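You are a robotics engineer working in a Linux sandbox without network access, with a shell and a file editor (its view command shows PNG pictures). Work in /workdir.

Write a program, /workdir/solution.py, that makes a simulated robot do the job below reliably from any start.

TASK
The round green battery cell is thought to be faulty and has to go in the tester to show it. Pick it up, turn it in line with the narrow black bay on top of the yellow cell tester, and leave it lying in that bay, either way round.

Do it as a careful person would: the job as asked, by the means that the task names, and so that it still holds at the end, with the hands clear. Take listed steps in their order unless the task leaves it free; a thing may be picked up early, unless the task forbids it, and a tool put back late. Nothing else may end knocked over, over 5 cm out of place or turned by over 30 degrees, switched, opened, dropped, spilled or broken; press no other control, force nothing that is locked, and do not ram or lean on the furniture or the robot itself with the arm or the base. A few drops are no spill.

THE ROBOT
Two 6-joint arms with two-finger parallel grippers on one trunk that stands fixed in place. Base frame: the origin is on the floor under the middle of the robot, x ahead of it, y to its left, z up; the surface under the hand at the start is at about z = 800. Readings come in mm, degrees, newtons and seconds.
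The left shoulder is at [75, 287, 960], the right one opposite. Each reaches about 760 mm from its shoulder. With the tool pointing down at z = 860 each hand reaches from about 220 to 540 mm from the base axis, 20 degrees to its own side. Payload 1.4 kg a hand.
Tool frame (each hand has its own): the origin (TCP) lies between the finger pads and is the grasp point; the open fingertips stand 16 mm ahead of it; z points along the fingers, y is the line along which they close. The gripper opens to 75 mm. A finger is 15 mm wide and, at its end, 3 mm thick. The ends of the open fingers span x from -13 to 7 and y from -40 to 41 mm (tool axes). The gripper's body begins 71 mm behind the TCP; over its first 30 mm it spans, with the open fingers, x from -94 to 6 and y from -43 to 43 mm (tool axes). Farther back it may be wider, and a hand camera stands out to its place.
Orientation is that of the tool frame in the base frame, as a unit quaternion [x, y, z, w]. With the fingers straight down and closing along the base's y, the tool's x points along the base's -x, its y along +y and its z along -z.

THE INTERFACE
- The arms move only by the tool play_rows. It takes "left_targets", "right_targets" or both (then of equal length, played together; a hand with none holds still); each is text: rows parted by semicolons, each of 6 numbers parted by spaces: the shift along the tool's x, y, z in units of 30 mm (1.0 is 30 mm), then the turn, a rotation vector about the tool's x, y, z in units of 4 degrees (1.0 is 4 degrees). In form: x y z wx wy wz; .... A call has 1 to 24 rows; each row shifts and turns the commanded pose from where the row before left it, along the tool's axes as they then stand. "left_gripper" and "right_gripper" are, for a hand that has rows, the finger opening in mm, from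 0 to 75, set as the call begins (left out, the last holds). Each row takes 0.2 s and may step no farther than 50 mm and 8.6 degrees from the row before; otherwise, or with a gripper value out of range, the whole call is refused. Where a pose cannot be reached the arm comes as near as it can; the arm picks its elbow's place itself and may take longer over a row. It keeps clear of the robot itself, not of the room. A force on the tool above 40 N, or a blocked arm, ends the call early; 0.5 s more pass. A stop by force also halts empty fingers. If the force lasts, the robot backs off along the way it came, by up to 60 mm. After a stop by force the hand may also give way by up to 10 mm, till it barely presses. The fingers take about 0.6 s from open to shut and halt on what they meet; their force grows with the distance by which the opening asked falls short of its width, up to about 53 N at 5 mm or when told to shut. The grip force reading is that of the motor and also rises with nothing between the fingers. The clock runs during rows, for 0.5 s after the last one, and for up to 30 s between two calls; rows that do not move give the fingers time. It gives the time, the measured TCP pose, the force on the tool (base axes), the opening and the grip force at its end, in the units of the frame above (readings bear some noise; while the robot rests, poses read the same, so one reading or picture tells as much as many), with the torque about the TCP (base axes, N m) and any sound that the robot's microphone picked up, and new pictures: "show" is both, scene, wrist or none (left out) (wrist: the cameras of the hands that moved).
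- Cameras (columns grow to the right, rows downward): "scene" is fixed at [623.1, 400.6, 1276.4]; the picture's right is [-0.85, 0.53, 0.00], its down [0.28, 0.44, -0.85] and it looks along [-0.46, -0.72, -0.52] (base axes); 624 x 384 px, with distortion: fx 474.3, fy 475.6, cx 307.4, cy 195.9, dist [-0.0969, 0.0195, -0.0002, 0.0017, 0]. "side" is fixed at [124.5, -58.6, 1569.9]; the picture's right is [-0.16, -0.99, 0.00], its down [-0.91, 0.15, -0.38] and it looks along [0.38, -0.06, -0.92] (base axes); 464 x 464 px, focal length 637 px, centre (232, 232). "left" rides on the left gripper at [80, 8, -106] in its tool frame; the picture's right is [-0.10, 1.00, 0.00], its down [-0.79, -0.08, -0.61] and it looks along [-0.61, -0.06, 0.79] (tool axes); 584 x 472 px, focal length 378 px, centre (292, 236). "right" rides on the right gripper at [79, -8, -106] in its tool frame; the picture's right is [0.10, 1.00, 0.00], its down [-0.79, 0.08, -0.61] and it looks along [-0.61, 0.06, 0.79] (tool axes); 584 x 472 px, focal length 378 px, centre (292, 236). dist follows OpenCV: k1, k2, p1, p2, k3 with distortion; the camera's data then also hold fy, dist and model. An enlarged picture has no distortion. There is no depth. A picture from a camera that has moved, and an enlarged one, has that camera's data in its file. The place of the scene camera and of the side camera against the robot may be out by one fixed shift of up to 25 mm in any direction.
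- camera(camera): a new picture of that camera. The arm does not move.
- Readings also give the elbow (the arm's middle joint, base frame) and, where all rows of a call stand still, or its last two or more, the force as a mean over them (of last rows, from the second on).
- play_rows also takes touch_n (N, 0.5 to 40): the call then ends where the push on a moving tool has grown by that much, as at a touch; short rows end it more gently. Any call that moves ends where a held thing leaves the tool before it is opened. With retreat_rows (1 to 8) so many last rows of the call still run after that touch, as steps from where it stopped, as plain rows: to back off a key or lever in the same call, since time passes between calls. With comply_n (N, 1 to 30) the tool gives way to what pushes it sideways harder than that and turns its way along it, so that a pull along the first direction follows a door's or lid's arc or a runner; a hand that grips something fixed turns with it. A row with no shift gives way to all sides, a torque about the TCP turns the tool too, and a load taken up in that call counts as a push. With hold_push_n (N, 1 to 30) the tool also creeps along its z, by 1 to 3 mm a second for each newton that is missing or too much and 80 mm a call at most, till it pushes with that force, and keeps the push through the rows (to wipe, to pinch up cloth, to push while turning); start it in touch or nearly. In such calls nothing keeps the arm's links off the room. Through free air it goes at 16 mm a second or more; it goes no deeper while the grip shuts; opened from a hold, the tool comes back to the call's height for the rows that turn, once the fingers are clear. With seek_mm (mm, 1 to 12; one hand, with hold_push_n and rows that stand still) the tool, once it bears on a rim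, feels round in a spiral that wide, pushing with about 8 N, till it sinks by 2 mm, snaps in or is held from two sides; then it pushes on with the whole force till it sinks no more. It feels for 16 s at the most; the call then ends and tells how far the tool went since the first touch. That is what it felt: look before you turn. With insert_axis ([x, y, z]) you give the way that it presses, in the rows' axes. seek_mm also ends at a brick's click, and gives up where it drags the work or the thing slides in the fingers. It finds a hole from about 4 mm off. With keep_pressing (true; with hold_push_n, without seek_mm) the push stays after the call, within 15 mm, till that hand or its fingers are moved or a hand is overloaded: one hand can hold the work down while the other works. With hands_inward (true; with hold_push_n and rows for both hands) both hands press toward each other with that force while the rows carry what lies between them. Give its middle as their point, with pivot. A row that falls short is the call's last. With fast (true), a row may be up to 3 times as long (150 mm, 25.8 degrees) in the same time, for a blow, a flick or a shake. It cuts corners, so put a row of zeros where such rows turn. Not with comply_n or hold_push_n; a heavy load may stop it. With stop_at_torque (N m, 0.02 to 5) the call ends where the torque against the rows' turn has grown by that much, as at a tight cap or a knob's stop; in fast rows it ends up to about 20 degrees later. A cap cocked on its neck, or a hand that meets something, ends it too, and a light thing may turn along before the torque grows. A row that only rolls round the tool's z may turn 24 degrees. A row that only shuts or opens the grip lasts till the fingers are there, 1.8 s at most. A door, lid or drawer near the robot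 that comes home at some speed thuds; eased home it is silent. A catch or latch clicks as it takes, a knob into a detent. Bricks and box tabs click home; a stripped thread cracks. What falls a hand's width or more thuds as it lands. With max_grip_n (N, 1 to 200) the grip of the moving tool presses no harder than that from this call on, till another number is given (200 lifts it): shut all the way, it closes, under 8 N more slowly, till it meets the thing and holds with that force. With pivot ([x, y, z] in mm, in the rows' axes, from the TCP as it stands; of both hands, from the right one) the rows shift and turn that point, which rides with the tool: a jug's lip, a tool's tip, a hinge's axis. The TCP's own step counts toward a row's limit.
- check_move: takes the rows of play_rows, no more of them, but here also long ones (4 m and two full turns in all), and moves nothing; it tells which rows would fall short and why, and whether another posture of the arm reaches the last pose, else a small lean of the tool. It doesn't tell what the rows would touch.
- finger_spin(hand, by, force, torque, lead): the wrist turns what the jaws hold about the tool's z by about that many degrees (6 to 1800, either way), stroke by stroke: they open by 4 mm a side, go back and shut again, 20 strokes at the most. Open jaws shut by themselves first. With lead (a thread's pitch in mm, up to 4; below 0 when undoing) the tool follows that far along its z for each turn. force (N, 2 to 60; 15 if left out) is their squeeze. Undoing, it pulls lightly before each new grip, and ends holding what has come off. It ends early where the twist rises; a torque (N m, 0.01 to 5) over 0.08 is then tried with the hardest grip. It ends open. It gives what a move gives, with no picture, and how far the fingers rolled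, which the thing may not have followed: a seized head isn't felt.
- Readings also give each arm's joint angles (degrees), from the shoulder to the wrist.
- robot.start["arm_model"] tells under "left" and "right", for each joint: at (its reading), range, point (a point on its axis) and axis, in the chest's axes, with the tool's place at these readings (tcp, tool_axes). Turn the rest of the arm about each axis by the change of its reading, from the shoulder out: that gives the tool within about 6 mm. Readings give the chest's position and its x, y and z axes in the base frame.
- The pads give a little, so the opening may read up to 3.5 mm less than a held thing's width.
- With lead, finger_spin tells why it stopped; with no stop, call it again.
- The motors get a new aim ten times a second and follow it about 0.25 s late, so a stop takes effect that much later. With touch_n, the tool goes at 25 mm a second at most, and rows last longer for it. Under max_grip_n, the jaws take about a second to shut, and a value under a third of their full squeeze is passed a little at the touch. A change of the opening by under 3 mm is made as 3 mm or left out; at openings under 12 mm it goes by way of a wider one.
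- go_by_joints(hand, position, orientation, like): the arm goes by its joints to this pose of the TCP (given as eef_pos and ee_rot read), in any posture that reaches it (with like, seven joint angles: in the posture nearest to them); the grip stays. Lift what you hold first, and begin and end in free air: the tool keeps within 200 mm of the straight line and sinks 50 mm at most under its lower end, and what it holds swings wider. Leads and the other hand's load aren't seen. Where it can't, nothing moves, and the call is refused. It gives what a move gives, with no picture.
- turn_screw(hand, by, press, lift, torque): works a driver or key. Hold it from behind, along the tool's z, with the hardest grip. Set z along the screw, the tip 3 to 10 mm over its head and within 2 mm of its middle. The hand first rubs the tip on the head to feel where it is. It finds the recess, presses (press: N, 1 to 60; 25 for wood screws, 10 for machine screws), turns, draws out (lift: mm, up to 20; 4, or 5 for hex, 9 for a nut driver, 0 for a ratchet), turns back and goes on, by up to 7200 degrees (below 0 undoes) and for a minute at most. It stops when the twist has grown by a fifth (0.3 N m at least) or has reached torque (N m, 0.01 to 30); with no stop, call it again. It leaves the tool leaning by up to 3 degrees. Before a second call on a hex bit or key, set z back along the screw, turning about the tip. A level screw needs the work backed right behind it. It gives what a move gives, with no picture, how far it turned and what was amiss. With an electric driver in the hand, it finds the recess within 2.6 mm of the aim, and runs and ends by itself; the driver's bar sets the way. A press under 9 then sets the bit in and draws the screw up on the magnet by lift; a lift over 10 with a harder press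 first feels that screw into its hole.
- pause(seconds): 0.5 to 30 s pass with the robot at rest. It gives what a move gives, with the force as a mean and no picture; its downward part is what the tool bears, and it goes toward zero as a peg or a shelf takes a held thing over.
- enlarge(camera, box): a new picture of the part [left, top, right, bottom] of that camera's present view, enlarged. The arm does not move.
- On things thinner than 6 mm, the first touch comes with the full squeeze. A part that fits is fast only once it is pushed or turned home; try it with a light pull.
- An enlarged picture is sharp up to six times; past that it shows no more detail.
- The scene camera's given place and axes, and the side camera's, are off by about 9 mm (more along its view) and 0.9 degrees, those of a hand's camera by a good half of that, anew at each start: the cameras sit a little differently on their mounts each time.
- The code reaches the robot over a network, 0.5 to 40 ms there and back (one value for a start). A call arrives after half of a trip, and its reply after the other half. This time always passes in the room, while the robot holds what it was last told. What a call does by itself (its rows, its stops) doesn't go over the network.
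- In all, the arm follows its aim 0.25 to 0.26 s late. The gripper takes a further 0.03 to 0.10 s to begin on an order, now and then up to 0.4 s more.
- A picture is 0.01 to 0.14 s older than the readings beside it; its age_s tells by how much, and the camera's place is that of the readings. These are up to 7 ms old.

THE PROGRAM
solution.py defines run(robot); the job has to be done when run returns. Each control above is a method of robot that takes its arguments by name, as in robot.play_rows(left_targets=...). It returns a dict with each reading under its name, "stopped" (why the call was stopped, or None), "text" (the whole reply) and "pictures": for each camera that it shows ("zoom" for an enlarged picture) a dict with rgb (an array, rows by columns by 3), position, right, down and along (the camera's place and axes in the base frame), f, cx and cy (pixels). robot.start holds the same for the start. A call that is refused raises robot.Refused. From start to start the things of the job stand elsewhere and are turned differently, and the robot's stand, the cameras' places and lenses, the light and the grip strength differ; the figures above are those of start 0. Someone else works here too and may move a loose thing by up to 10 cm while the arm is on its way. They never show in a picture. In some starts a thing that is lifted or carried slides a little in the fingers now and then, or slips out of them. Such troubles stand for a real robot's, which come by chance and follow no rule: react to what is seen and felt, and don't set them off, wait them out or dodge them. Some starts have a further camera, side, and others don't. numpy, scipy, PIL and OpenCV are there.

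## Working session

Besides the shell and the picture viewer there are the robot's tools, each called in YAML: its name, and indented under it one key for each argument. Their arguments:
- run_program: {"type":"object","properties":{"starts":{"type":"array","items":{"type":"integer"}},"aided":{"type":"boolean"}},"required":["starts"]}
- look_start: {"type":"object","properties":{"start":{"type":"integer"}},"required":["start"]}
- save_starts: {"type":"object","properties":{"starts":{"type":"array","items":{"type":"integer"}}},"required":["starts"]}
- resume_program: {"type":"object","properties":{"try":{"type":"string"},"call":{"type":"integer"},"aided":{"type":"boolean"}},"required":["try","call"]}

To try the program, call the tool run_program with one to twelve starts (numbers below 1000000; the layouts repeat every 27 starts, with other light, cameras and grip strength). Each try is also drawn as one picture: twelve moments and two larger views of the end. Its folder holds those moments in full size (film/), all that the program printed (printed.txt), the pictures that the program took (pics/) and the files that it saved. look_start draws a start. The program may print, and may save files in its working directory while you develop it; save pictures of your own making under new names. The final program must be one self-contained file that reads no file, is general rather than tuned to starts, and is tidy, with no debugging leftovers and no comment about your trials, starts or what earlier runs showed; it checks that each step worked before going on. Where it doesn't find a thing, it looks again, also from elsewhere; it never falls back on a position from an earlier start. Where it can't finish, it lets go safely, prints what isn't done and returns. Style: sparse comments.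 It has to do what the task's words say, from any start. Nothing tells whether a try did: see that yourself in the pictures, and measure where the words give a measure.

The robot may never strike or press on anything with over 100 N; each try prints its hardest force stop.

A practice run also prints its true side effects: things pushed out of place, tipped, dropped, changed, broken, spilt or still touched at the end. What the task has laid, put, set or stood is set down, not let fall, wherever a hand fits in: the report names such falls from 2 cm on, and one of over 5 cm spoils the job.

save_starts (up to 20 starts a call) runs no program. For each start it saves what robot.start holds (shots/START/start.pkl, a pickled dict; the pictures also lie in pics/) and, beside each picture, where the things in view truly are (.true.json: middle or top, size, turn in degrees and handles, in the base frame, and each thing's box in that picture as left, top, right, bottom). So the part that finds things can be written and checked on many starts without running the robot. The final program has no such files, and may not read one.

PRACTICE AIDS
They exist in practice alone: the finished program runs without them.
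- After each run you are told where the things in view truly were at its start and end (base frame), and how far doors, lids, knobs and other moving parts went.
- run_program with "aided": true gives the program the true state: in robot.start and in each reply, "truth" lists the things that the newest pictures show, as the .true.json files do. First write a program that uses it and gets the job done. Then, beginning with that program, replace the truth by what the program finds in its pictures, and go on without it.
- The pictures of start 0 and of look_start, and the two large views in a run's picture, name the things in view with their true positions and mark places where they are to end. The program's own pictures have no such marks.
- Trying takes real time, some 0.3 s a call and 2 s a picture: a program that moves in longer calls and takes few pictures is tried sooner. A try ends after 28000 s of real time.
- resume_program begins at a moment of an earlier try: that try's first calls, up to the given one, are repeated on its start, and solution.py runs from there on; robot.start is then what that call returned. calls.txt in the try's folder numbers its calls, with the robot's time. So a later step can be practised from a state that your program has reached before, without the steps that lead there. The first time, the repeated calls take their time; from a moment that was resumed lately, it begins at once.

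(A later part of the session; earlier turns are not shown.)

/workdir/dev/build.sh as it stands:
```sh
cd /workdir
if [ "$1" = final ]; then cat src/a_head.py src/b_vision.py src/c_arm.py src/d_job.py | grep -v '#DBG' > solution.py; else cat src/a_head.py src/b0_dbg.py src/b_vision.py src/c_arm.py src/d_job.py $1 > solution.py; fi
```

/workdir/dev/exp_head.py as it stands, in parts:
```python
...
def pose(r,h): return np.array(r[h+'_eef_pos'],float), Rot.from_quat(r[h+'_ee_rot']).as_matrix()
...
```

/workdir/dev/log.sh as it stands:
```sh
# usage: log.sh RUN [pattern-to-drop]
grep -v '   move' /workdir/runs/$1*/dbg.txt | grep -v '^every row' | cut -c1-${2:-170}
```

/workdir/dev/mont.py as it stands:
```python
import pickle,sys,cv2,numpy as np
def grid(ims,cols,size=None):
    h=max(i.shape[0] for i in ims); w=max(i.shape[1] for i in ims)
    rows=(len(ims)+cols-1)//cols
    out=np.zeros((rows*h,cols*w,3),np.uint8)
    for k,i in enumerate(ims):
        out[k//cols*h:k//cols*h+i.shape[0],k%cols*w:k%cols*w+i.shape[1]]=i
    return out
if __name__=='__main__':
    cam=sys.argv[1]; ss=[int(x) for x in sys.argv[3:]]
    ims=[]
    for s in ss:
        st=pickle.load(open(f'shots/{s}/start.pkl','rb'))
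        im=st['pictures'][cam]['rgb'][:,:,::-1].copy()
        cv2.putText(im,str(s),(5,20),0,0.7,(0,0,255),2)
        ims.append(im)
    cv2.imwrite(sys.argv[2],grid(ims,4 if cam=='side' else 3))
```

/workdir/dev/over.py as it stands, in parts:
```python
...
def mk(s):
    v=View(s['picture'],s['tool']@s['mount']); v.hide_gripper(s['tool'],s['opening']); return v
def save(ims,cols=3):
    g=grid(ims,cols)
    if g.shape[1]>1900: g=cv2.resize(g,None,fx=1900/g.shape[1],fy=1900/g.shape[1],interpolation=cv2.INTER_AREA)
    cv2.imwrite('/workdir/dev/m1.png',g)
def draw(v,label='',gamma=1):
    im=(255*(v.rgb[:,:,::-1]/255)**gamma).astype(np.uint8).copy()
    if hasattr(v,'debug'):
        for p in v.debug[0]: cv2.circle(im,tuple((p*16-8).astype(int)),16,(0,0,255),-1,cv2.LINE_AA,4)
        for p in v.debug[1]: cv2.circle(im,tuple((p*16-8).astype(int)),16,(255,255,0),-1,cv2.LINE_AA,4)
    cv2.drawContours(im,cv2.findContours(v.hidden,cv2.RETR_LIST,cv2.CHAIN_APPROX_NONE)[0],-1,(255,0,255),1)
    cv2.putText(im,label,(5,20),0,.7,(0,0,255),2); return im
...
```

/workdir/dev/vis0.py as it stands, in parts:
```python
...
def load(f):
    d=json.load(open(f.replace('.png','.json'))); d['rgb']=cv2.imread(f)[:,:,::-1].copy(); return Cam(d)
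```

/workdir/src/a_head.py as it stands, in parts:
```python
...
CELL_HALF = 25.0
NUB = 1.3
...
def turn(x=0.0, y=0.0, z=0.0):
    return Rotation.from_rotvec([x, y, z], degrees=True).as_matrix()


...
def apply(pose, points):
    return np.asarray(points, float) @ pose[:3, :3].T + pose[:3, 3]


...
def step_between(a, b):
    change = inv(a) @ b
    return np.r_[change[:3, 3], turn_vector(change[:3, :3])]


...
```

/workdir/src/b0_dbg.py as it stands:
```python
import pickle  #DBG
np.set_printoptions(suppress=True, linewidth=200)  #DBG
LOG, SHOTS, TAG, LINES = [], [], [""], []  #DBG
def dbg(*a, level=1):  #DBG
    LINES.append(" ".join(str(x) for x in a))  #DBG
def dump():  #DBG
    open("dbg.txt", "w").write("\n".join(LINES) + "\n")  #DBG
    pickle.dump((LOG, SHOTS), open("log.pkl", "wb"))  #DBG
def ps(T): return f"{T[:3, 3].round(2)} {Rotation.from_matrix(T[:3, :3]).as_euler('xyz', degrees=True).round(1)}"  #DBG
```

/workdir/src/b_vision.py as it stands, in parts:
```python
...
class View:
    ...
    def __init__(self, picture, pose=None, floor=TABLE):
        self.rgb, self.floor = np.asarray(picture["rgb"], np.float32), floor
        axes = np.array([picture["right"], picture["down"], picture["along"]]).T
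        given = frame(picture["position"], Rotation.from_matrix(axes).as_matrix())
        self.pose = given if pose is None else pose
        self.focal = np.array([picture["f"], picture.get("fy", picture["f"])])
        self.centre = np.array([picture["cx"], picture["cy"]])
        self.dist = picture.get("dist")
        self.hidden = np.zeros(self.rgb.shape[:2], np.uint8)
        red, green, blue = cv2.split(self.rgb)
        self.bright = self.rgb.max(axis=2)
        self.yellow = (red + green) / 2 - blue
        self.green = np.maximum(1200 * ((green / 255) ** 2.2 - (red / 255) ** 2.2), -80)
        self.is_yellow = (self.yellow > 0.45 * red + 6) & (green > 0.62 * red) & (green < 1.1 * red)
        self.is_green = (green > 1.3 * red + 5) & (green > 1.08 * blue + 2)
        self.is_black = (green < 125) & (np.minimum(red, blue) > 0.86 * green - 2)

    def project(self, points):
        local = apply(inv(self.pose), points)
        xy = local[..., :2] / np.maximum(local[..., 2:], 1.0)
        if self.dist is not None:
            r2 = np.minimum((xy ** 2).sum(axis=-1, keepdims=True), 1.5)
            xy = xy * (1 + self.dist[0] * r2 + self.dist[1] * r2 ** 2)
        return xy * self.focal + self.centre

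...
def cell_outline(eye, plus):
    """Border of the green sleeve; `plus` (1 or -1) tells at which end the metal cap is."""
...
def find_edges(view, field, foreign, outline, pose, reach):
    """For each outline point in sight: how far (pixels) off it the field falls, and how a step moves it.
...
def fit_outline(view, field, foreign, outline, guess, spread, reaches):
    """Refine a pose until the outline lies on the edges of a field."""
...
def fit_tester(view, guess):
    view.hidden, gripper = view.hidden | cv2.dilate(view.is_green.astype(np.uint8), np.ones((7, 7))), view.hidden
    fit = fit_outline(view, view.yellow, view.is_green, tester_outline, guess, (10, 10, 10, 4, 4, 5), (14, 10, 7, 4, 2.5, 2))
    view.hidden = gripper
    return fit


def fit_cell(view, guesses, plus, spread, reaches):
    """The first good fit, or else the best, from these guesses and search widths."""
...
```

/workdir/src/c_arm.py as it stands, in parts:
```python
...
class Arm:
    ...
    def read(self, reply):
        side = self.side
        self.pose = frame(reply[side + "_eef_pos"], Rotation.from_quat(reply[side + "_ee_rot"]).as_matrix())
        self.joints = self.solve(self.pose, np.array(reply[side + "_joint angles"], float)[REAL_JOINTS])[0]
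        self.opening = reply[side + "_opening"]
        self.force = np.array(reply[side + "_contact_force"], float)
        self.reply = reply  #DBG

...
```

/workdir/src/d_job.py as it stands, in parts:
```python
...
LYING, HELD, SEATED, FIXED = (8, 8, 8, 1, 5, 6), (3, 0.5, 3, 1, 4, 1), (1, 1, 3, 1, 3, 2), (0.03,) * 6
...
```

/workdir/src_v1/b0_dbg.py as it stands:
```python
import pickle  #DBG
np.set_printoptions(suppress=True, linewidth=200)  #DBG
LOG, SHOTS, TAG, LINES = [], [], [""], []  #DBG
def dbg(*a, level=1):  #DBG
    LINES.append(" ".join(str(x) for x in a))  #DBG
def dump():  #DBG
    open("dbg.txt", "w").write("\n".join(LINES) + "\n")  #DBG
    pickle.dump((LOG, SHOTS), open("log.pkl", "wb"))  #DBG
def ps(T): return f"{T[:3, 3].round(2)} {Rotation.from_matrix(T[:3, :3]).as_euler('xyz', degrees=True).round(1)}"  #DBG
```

```bash
cd /workdir && cat > dev/t_lin.py <<'EOF'
import sys,pickle,cv2,numpy as np,glob; sys.path[:0]=['/workdir','/workdir/dev']
from over import *
def field(v,g):
    l=255*(v.rgb/255)**g
    return ((l[...,0]+l[...,1])/2-l[...,2]).astype(np.float32)
for f in sorted(glob.glob('runs/019*/log.pkl')+glob.glob('runs/017*/log.pkl')):
    L,S=pickle.load(open(f,'rb')); out={}
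    T=[s for s in S if 'tester' in s][1::2]
    for g in (1,1.6,2.2):
        sh=[];ps_=[];rs=[]
        for s in T:
            v=mk(s); v.yellow=field(v,g); fit=fit_tester(v,s['tester']); sh.append(fit.share); ps_.append(step_between(s['tester'],fit.pose))
            m,sl,sp=find_edges(v,v.yellow,v.is_green,tester_outline,fit.pose,2); rs.append(np.median(abs(m[sp])))
        out[g]=f"g{g}: {np.min(sh):.2f}/{np.mean(sh):.2f} res {np.mean(rs):.2f} d {np.mean(ps_,0)[:3].round(1)}"
    print(f[5:17],*out.values(),sep=' | ')
EOF
python dev/t_lin.py
```

```text
017_start10/ | g1: 0.89/0.92 res 0.11 d [ 0.  0. -0.] | g1.6: 0.90/0.96 res 0.11 d [-0.4  0.1  0.3] | g2.2: 0.90/0.96 res 0.15 d [-0.5  0.1  0.4]
017_start20/ | g1: 0.94/0.97 res 0.09 d [-0.  0. -0.] | g1.6: 0.98/0.99 res 0.12 d [-0.2  0.   0.2] | g2.2: 0.91/0.98 res 0.15 d [-0.3  0.   0.2]
019_start108 | g1: 0.93/0.95 res 0.11 d [-0. -0.  0.] | g1.6: 0.96/0.98 res 0.09 d [-0.2  0.1  0.3] | g2.2: 0.96/0.97 res 0.13 d [-0.3  0.1  0.4]
019_start109 | g1: 0.98/0.99 res 0.11 d [ 0. -0.  0.] | g1.6: 0.99/0.99 res 0.15 d [-0.2  0.   0.2] | g2.2: 0.98/0.99 res 0.16 d [-0.3  0.   0.4]
019_start110 | g1: 0.89/0.91 res 0.13 d [ 0.  0. -0.] | g1.6: 0.94/0.97 res 0.09 d [-0.2  0.   0.3] | g2.2: 0.94/0.97 res 0.13 d [-0.3  0.1  0.5]
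019_start111 | g1: 0.91/0.95 res 0.10 d [ 0.  0. -0.] | g1.6: 0.87/0.92 res 0.11 d [-0.2  0.1  0.4] | g2.2: 0.87/0.92 res 0.13 d [-0.3  0.1  0.6]
019_start112 | g1: 0.94/0.96 res 0.10 d [-0. -0.  0.] | g1.6: 0.99/1.00 res 0.11 d [-0.3  0.   0.2] | g2.2: 0.91/0.98 res 0.15 d [-0.3  0.   0.3]
019_start113 | g1: 0.72/0.77 res 0.11 d [-0. -0.  0.] | g1.6: 0.94/0.97 res 0.07 d [-0.3 -0.   0.3] | g2.2: 0.89/0.96 res 0.14 d [-0.4 -0.   0.3]
019_start114 | g1: 0.59/0.64 res 0.07 d [-0. -0. -0.] | g1.6: 0.91/0.96 res 0.07 d [-0.3  0.   0.2] | g2.2: 0.86/0.92 res 0.14 d [-0.3  0.   0.2]
019_start115 | g1: 0.93/0.95 res 0.09 d [ 0. -0.  0.] | g1.6: 0.97/0.97 res 0.10 d [-0.2  0.   0.4] | g2.2: 0.97/0.97 res 0.15 d [-0.3  0.   0.5]
019_start116 | g1: 0.95/0.96 res 0.10 d [-0. -0.  0.] | g1.6: 0.97/0.98 res 0.10 d [-0.2  0.1  0.3] | g2.2: 0.97/0.98 res 0.14 d [-0.3  0.1  0.5]
```

```bash
cd /workdir && python - <<'EOF'
p='src/b_vision.py'; s=open(p).read()
s=s.replace('''        self.yellow = (red + green) / 2 - blue
''','''        # Blur mixes light, not grey values, so edges are sought in fields nearer to light.
        self.yellow = 255 * (self.rgb / 255) ** 1.6 @ np.float32([0.5, 0.5, -1])
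''')
s=s.replace("self.is_yellow = (self.yellow > 0.45 * red + 6) &","self.is_yellow = (green - 2 * blue > 12 - 0.1 * red) &")
open(p,'w').write(s)
EOF
sh dev/build.sh; for r in runs/019* runs/017*; do echo $r $(grep -c '^tester' $r/dbg.txt) "$(grep '^cell' $r/dbg.txt | tail -1 | sed 's/.*rough//')" "$(grep OFFSET $r/dbg.txt | tail -1)" "$(grep -B3 -m1 '   press ' $r/dbg.txt | grep OFFSET)"; done
```

```text
runs/019_start108 11  [(0.96, 73)] fine [(0.95, 72)] -0.81 OFFSET [ 1.03 -0.89  6.26] [ 0.  -0.6  0.2] OFFSET [-0.53 -0.91 18.61] [-0.6 -0.  -0.7]
runs/019_start109 9  [(1.0, 76)] fine [(0.97, 74)] -0.53 OFFSET [0.86 0.67 6.5 ] [ 1.1 -0.2 -0.1] OFFSET [-0.19  0.06 16.4 ] [-0.1  0.   0.1]
runs/019_start110 8  [(0.87, 66)] fine [(0.84, 64)] 0.79 OFFSET [ 0.36 -0.26  6.86] [-0.4 -0.4  0.2] OFFSET [ 0.71  0.37 20.09] [ 0.2  0.1 -0.4]
runs/019_start111 8  [(0.96, 73)] fine [(0.86, 65)] 0.34 OFFSET [ 1.1  -0.15  6.1 ] [-0.1  0.8  0. ] OFFSET [ 0.36  0.82 20.51] [0.3 0.1 0.2]
runs/019_start112 10  [(0.82, 62)] fine [(0.82, 62)] 0.77 OFFSET [0.22 1.4  7.07] [0.4 0.2 0.2] OFFSET [ 0.4  -0.   19.85] [-0.3 -0.3  0.6]
runs/019_start113 10  [(0.97, 74)] fine [(1.0, 76)] -0.5 OFFSET [ 0.92 -0.21  6.36] [ 0.9 -0.6  0. ] OFFSET [ 0.26  0.11 21.23] [0.  0.3 0.2]
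runs/019_start114 14  [(1.0, 76)] fine [(1.0, 76)] -0.16 OFFSET [-0.61  1.12  6.33] [-0.1 -0.5  0.1] OFFSET [ 0.16  0.38 17.94] [-0.1 -0.1 -0.1]
runs/019_start115 7  [(1.0, 76)] fine [(1.0, 76)] -0.14 OFFSET [-0.84  0.43  6.78] [ 1.1 -0.6 -0. ] OFFSET [-0.74 -0.15 17.34] [-0.3 -0.1  0.5]
runs/019_start116 11  [(0.97, 74)] fine [(1.0, 76)] -0.66 OFFSET [0.37 0.09 7.1 ] [-0.9 -0.2  0.1] OFFSET [ 0.7  -0.13 21.26] [-0.2  0.2 -0.4]
runs/017_start10 9  [(0.82, 62)] fine [(0.66, 50)] 0.8 OFFSET [ 0.59 -0.15  7.03] [-2.3 -0.2  0.1] 
runs/017_start20 14  [(0.82, 62)] fine [(0.75, 57)] 0.81 OFFSET [1.94 2.13 6.52] [1.1 1.4 0.2] OFFSET [-0.76  1.18 19.16] [ 0.  -0.3  0.1]
```

```bash
cd /workdir && cut -c1-150 runs/019_start115/dbg.txt | grep -v '^every\|   press ' | sed 's/need.*//' | head -60
```

```text
fingers left [ 1.54  2.3  -4.63 -0.08 -0.27  0.17] 0.91
fingers right [ 2.42 -3.29  4.21  0.27  0.08  0.06] 0.99
survey tester [339.81   8.69 822.  ] [0. 0. 0.] cell [ 253.24 -161.36  807.1 ] [  0.    0.  133.3]
plan True right (0, 0, False) [ 253.24 -161.36  807.1 ] [  0.    0.  -46.7] [339.81  32.79 829.1 ] [0. 0. 0.]
   move 13 err [-0.7  2.5  0.4] [-0.7  0.3 -0.2] 
tester [338.73  11.35 824.54] [ 0.1 -0.3  4. ] 0.94 325
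   move 2 err [ 0.9 -2.4 -0.5] [ 0.8 -0.2  0.1] 
tester [338.3   12.2  824.72] [ 0.2 -0.2  4.1] 0.93 319
   move 9 err [-0.8 -0.4 -2. ] [ 0.3 -0.1 -0.2] 
cell [ 261.57 -154.03  807.2 ] [ -0.3  -0.7 -47.3] rough [(1.0, 76), (0.92, 70)] fine [(1.0, 76), (0.82, 62)] -0.2
refined (0, 0, False) [ 261.57 -154.03  807.2 ] [  0.    0.  -47.3] [336.55  36.22 829.2 ] [0.  0.  4.1]
OFFSET [ -88.53 -184.44  -16.82] [ -0.6  -0.7 -51.4]
miss [ -0.5 -12.   87.9] [  0.5 -12.  -87.9   0.3  -0.1  -0.7]
   move 5 err [-0.2  0.7  1.2] [ 0.1 -0.2  0. ] 
cell [ 261.   -152.31  807.47] [ -0.1  -0.2 -46.8] rough [(1.0, 76), (0.99, 75)] fine [(1.0, 76), (0.99, 75)] -0.48
miss [ 0.9 -0.4 26.9] [ -0.9  -0.4 -26.9   0.1  -0.2   0.5]
   move 3 err [-0.3  0.6  0.5] [ 0.1 -0.   0.6] 
   move 1 err [-0.1 -0.4 -0.6] [ 0.3  0.  -0.1] 
cell [ 261.49 -152.71  807.1 ] [ -0.3  -0.1 -47.1] rough [(0.78, 59), (0.79, 60)] fine [(0.74, 56), (0.72, 55)] -0.14
miss [-0.4 -0.4 -0.2] [ 0.4 -0.4  0.2  0.3  0.  -0.4]
gripped 12.5 56.9 [0.4 1.6 1. ]
   move 4 err [-0.1 -0.9 -1.4] [-0.4 -0.1 -0.5] 
   move 11 err [ 1.4 -1.2  2.2] [-0.3 -0.3  0.6] 
tester [337.77  12.85 824.78] [0.  0.1 4.1] 0.96 255
cell [337.73  35.   853.56] [ 0.4 -0.5  3.7] rough [(0.97, 36)] fine [(0.97, 37)] -0.14
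held [-1.67 -0.   11.05] [-180.     0.1 -179.8] 12.5
OFFSET [ 1.49 -2.   28.78] [ 0.4 -0.6 -0.4]
   move 2 err [ 0.3 -0.7  1.8] [ 0.1 -0.  -0.1] 
   move 1 err [-0.7 -0.1 -0.6] [ 0.3  0.1 -0.3] 
   move 1 err [ 0.3 -0.7 -1.1] [ 0.3  0.1 -0.1] 
   move 1 err [0.5 1.6 2. ] [ 0.2 -0.1 -0.4] 
   move 1 err [ 0.4  0.  -2. ] [ 0.2 -0.  -0.3] 
   move 1 err [ 0.1 -0.1 -2.1] [ 0.3 -0.  -0.3] 
   move 1 err [-0.3 -0.4 -2.2] [ 0.1 -0.  -0.3] 
tester [338.34  12.77 825.37] [0.2 0.1 4. ] 0.95 233
cell [335.99  36.54 842.8 ] [-0.1 -0.   4.4] rough [(1.0, 37)] fine [(0.97, 38)] -0.14
held [-1.84  0.02 11.29] [ 180.     0.3 -179.9] 12.5
OFFSET [-0.74 -0.15 17.34] [-0.3 -0.1  0.5]
   move 3 err [0.1 0.2 4.3] [ 0.1 -0.5 -0.5] 
   pressed [-0.5  0.1  0.1] lead [-0.5 -1.7 -9.4] F [5.5 5.4 5.3]
   move 1 err [-0.1  0.   0.4] [-0.   0.1  0. ] 
tester [338.87  12.81 825.19] [0.2 0.1 4. ] 0.97 228
OFFSET [-0.98  0.18  9.83] [ 0.1 -0.4  0.5]
   move 3 err [-0.4 -1.2 -2. ] [0.1 0.1 0. ] 
OFFSET [-0.98  0.18  9.83] [ 0.1 -0.4  0.5]
   move 1 err [1.1 0.5 6.2] [-0.3 -0.6 -0.4] 
   move 1 err [-0.2  1.   2. ] [-0.2 -0.3 -0.6] 
   move 1 err [-0.4 -0.6 -2.1] [ 0.3  0.3 -0.5] 
   move 1 err [-0.2  0.4 -1.8] [ 0.2  0.  -0.6] 
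   move 1 err [-0.7 -1.3 -2.4] [ 0.3  0.3 -0.5] 
   move 1 err [0.3 0.7 0.5] [-0.  -0.1 -0.5] 
   move 1 err [-0.5 -0.6 -0.3] [ 0.2  0.  -0.5] 
tester [339.06  12.45 825.4 ] [ 0.1 -0.1  3.9] 0.98 292
tips [-0.6 -0.3 -0.5]
   move 5 err [0.3 0.3 4.3] [-0.4 -0.2 -0.4] 
   pressed [-0.1  1.2  1.9] lead [ -0.2  -1.6 -30.3] F [ 1.8  0.5 10.8]
   move 1 err [-0.3  0.4  1.6] [-0.1  0.1  0. ] 
tips after [-0.5  1.6  0.5]
   move 3 err [ 1.  -0.8 -2.5] [ 0.1 -0.1  0.1] 
tester [338.99  12.38 825.35] [ 0.1 -0.2  3.9] 0.94 315
```

```bash
cd /workdir && cat > dev/overc.py <<'EOF'
import sys,pickle,cv2,numpy as np; sys.path[:0]=['/workdir','/workdir/dev']
from over import *
ims=[]
for a in sys.argv[1:]:
    name,idx=a.split(':'); L,S=pickle.load(open(f'/workdir/runs/{name}/log.pkl','rb'))
    T=[i for i,s in enumerate(S) if 'cell' in s and s['picture']['f']>400]
    for k in map(int,idx.split(',')):
        s=S[T[k]]; v=mk(s)
        f=fit_outline(v,v.green,v.is_black,lambda e: cell_outline(e,s["plus"]),s["cell"],[1e-3]*6,(3.2,))
        ims.append(cv2.resize(draw(v,f"{name[4:]} {T[k]} {s['tag']} {f.share:.2f} {s['plus']}",.8),None,fx=.8,fy=.8,interpolation=cv2.INTER_AREA))
save(ims,4)
EOF
python dev/overc.py 019_start115:0,1,2,3 019_start114:0,2,-3,-1
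```

```text
(no output)
```

View /workdir/dev/m1.png

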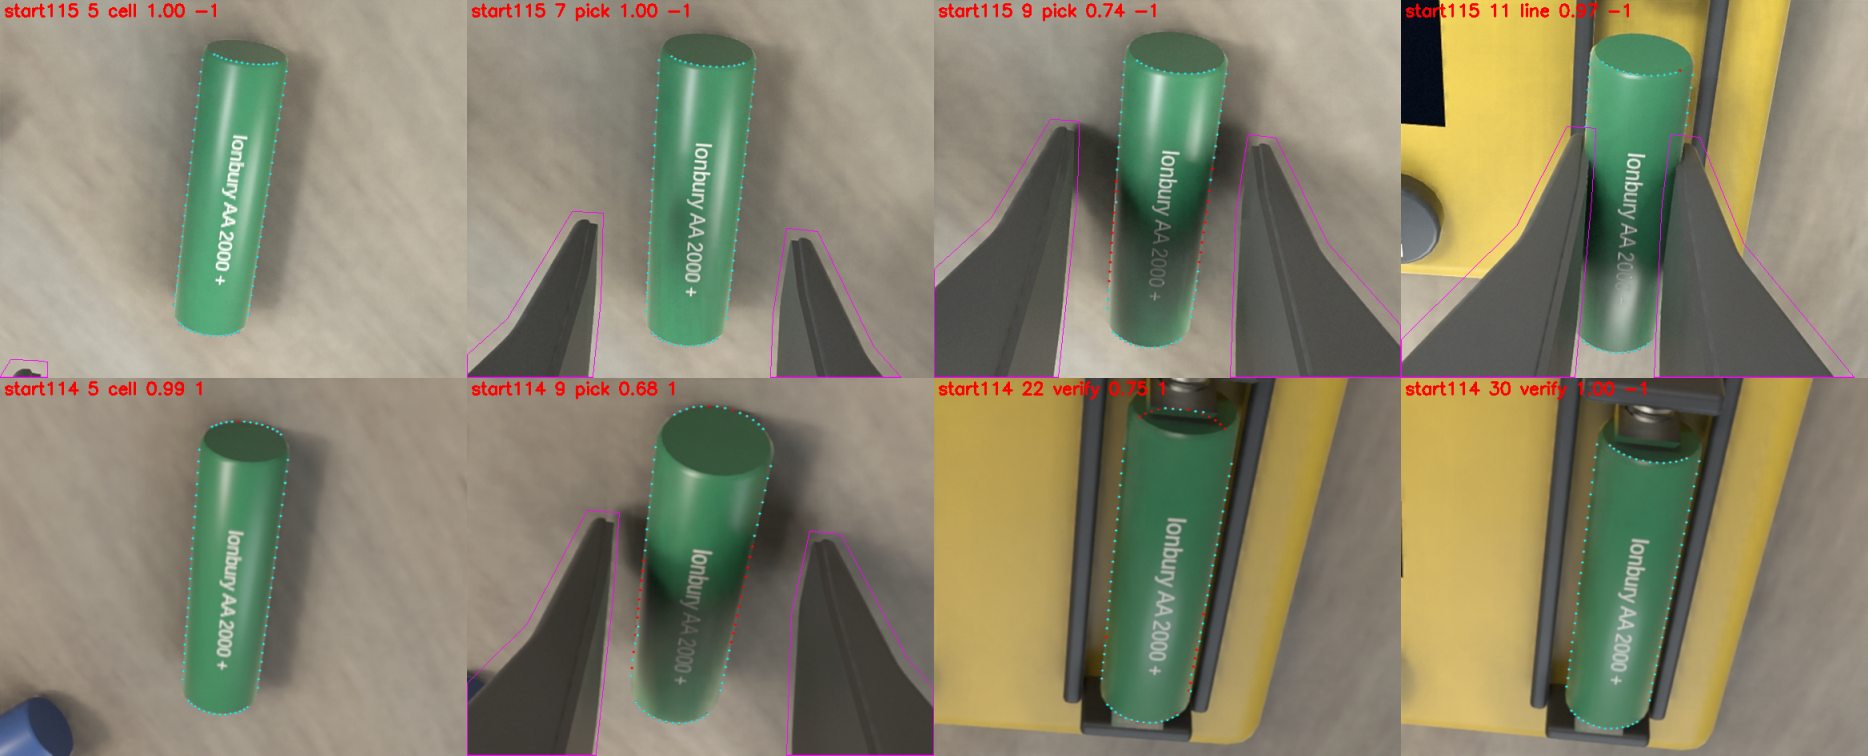

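```bash
cd /workdir && cat > dev/t_cap.py <<'EOF'
import sys,pickle,cv2,numpy as np,glob; sys.path[:0]=['/workdir','/workdir/dev']
from over import *
ims=[]
for f in sorted(sum([glob.glob(f'runs/{p}*/log.pkl') for p in sys.argv[1:]],[])):
    L,S=pickle.load(open(f,'rb'))
    T=[s for s in S if 'cell' in s and s['picture']['f']>400 and s['tag'] in('cell','pick')][:3]
    line=f[5:17]
    for k,s in enumerate(T):
        v=mk(s); end=np.sign(apply(inv(s['cell']),v.pose[:3,3])[0]); out=[]
        for plus in (end,-end):
            fit=fit_cell(v,[s['cell']],plus,np.minimum(LYING,4),(8,20))
            ring=[turn(x=a)@(end*(CELL_HALF-NUB*(end==plus)),4,0) for a in range(0,360,15)]
            u,w=v.project(apply(fit.pose,ring)).astype(int).T; c=v.rgb[w.clip(0,471),u.clip(0,583)]
            out.append(f"{fit.share:.2f} {np.median((c[:,1]-c[:,0])/(c[:,1]+c[:,0]+10)):5.2f}")
        line+=f" | cap {out[0]} flat {out[1]}"
        if k<2:
            c=v.project(apply(s['cell'],(end*25,0,0))); im=cv2.getRectSubPix(v.rgb[:,:,::-1].astype(np.uint8),(190,150),tuple(map(float,c)))
            cv2.putText(im,f[14:17],(2,14),0,.5,(0,0,255),1); ims.append(im)
    print(line, 'used','cap' if T[-1]['plus']==end else 'flat')
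save(ims,8)
EOF
python dev/t_cap.py 019 017 015_start21 014
```

```text
Traceback (most recent call last):
  File "/workdir/dev/t_cap.py", line 19, in <module>
    print(line, 'used','cap' if T[-1]['plus']==end else 'flat')
                                ~^^^^
IndexError: list index out of range
```

View /workdir/dev/m1.png

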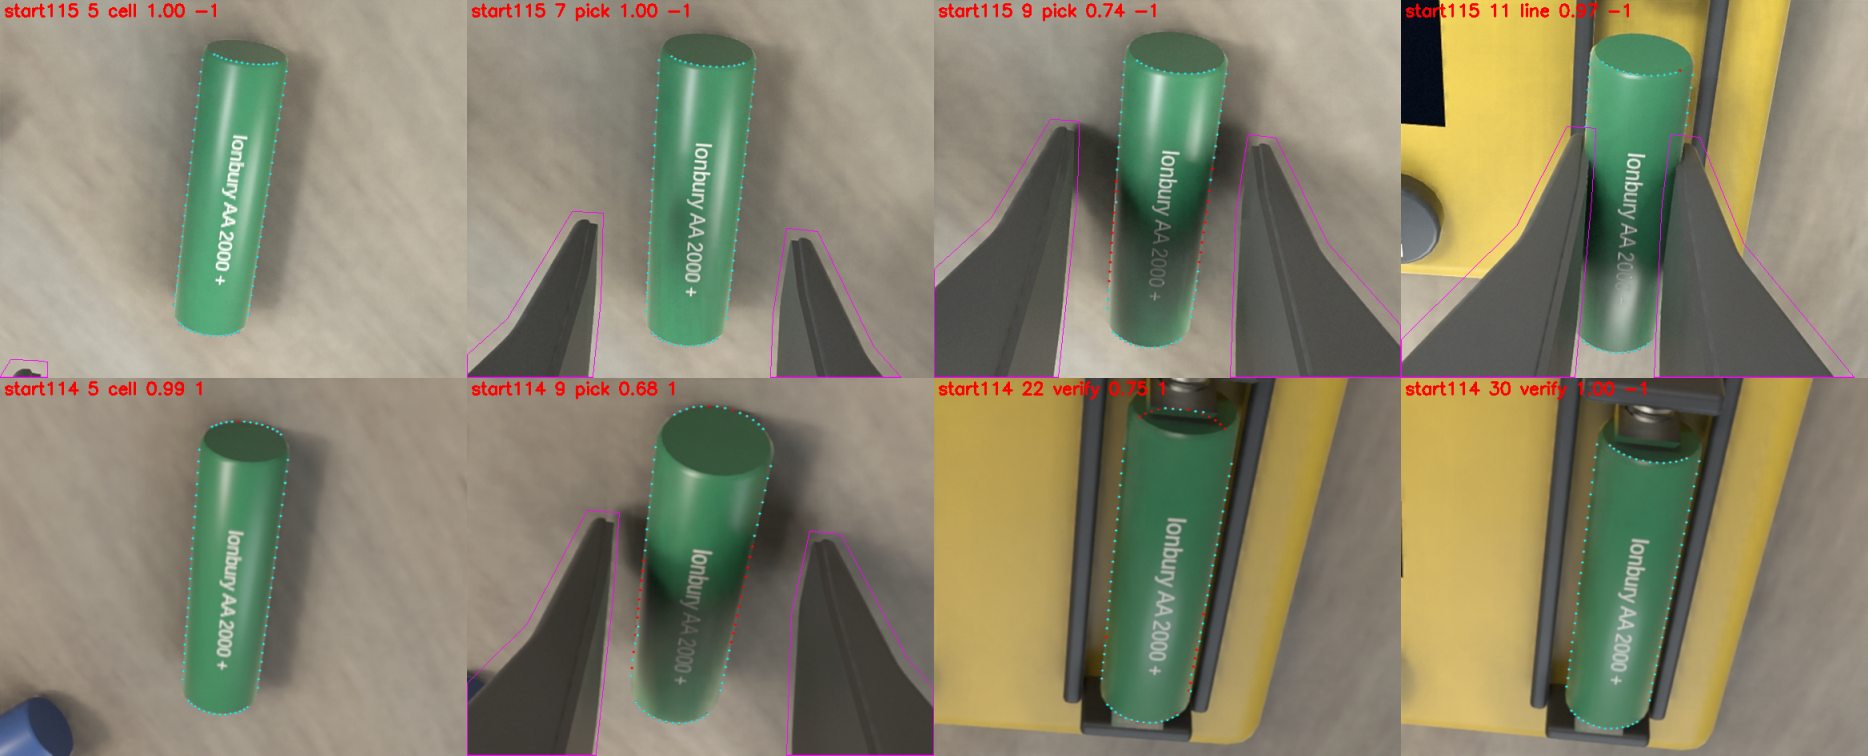

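```bash
cd /workdir && python dev/t_cap.py 019 017 015_start21
```

```text
015_start21/ | cap 0.96 -0.04 flat 0.83  0.16 | cap 0.97 -0.04 flat 0.83 -0.04 | cap 0.62 -0.04 flat 0.54 -0.04 used cap
017_start10/ | cap 0.68 -0.01 flat 0.70  0.19 | cap 0.67  0.23 flat 0.67  0.23 | cap 0.64  0.27 flat 0.66  0.27 used flat
017_start20/ | cap 0.99  0.31 flat 1.00  0.32 | cap 0.99  0.32 flat 0.99  0.32 | cap 0.99  0.32 flat 0.99  0.32 used flat
019_start108 | cap 0.95 -0.07 flat 0.91 -0.07 | cap 0.97 -0.07 flat 0.99 -0.07 | cap 0.70 -0.06 flat 0.71 -0.07 used cap
019_start109 | cap 1.00 -0.06 flat 0.93 -0.06 | cap 1.00 -0.06 flat 1.00 -0.06 | cap 0.82 -0.06 flat 0.75 -0.06 used cap
019_start110 | cap 1.00  0.22 flat 0.99  0.22 | cap 0.86  0.31 flat 1.00  0.31 | cap 0.86  0.31 flat 0.88  0.31 used flat
019_start111 | cap 0.96 -0.04 flat 0.82 -0.01 | cap 0.97  0.13 flat 0.97  0.13 | cap 0.96  0.16 flat 0.97  0.16 used cap
019_start112 | cap 1.00  0.24 flat 1.00  0.24 | cap 1.00  0.29 flat 0.97  0.28 | cap 0.99  0.28 flat 1.00  0.28 used flat
019_start113 | cap 0.96 -0.04 flat 0.80 -0.05 | cap 0.96 -0.05 flat 0.89 -0.05 | cap 0.82 -0.05 flat 0.84 -0.05 used cap
019_start114 | cap 1.00  0.18 flat 1.00  0.18 | cap 1.00  0.22 flat 0.99  0.22 | cap 0.71  0.23 flat 0.70  0.24 used flat
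019_start115 | cap 1.00  0.09 flat 0.97  0.09 | cap 1.00  0.13 flat 0.99  0.14 | cap 0.74  0.17 flat 0.72  0.17 used cap
019_start116 | cap 0.99 -0.02 flat 0.83 -0.02 | cap 0.99 -0.03 flat 0.91 -0.02 | cap 0.71 -0.03 flat 0.71 -0.03 used cap
```

View /workdir/dev/m1.png

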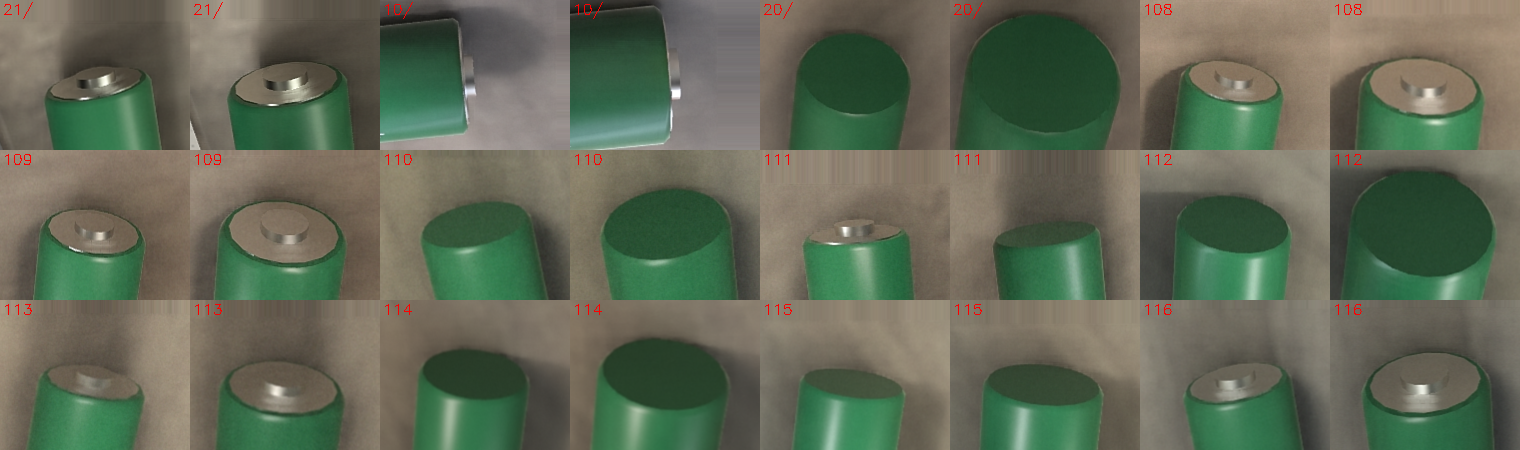

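```bash
cd /workdir && sh dev/log.sh 019_start111 170 | sed -n 3,16p
```

```text
survey tester [356.56  68.04 822.  ] [0. 0. 0.] cell [233.41  81.96 807.1 ] [ 0.   0.  58.2]
left hand would fall short: row 4 (row 4: the arm would meet the robot's body; short by 4.0 mm and 0.0 degrees; another posture of the arm reaches the last pose)
plan True left (0, 0, False) [233.41  81.96 807.1 ] [ 0.   0.  58.2] [356.56  92.14 829.1 ] [0. 0. 0.]
tester [356.06  53.11 823.91] [-1.2 -1.  -2.8] 0.97 332
tester [356.08  52.65 824.11] [-1.4 -1.  -2.9] 0.97 365
cell [229.01  60.93 811.27] [ 0.2 -0.3 55.5] rough [(1.0, 76), (0.89, 68)] fine [(0.96, 73), (0.82, 62)] -0.54
refined (0, 0, False) [229.01  60.93 811.27] [   0.     0.  -124.5] [357.19  76.89 833.27] [ 0.   0.  -2.9]
cell [231.46  57.74 811.16] [  -0.3   -2.3 -124.5] rough [(1.0, 76), (0.96, 73)] fine [(0.96, 73), (0.79, 60)] -0.24
refined (0, 0, False) [231.46  57.74 811.16] [   0.     0.  -124.5] [357.19  76.89 833.16] [ 0.   0.  -2.9]
OFFSET [-124.93  -25.    -10.82] [  -1.8   -1.6 -121.6]
miss [-1.5 -5.1 87.8] [  1.5  -5.1 -87.8   0.3   0.3  -0.1]
cell [232.57  59.44 810.38] [  -0.    -2.  -124.2] rough [(0.96, 73), (1.0, 76)] fine [(0.96, 73), (0.97, 74)] -0.11
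miss [ 2.7 -0.4 25.6] [ -2.7  -0.4 -25.6  -0.    0.3   0.1]
cell [230.33  58.21 810.49] [   0.5   -2.  -124.6] rough [(0.64, 49), (0.64, 49)] fine [(0.64, 49), (0.7, 53)] 0.34
```

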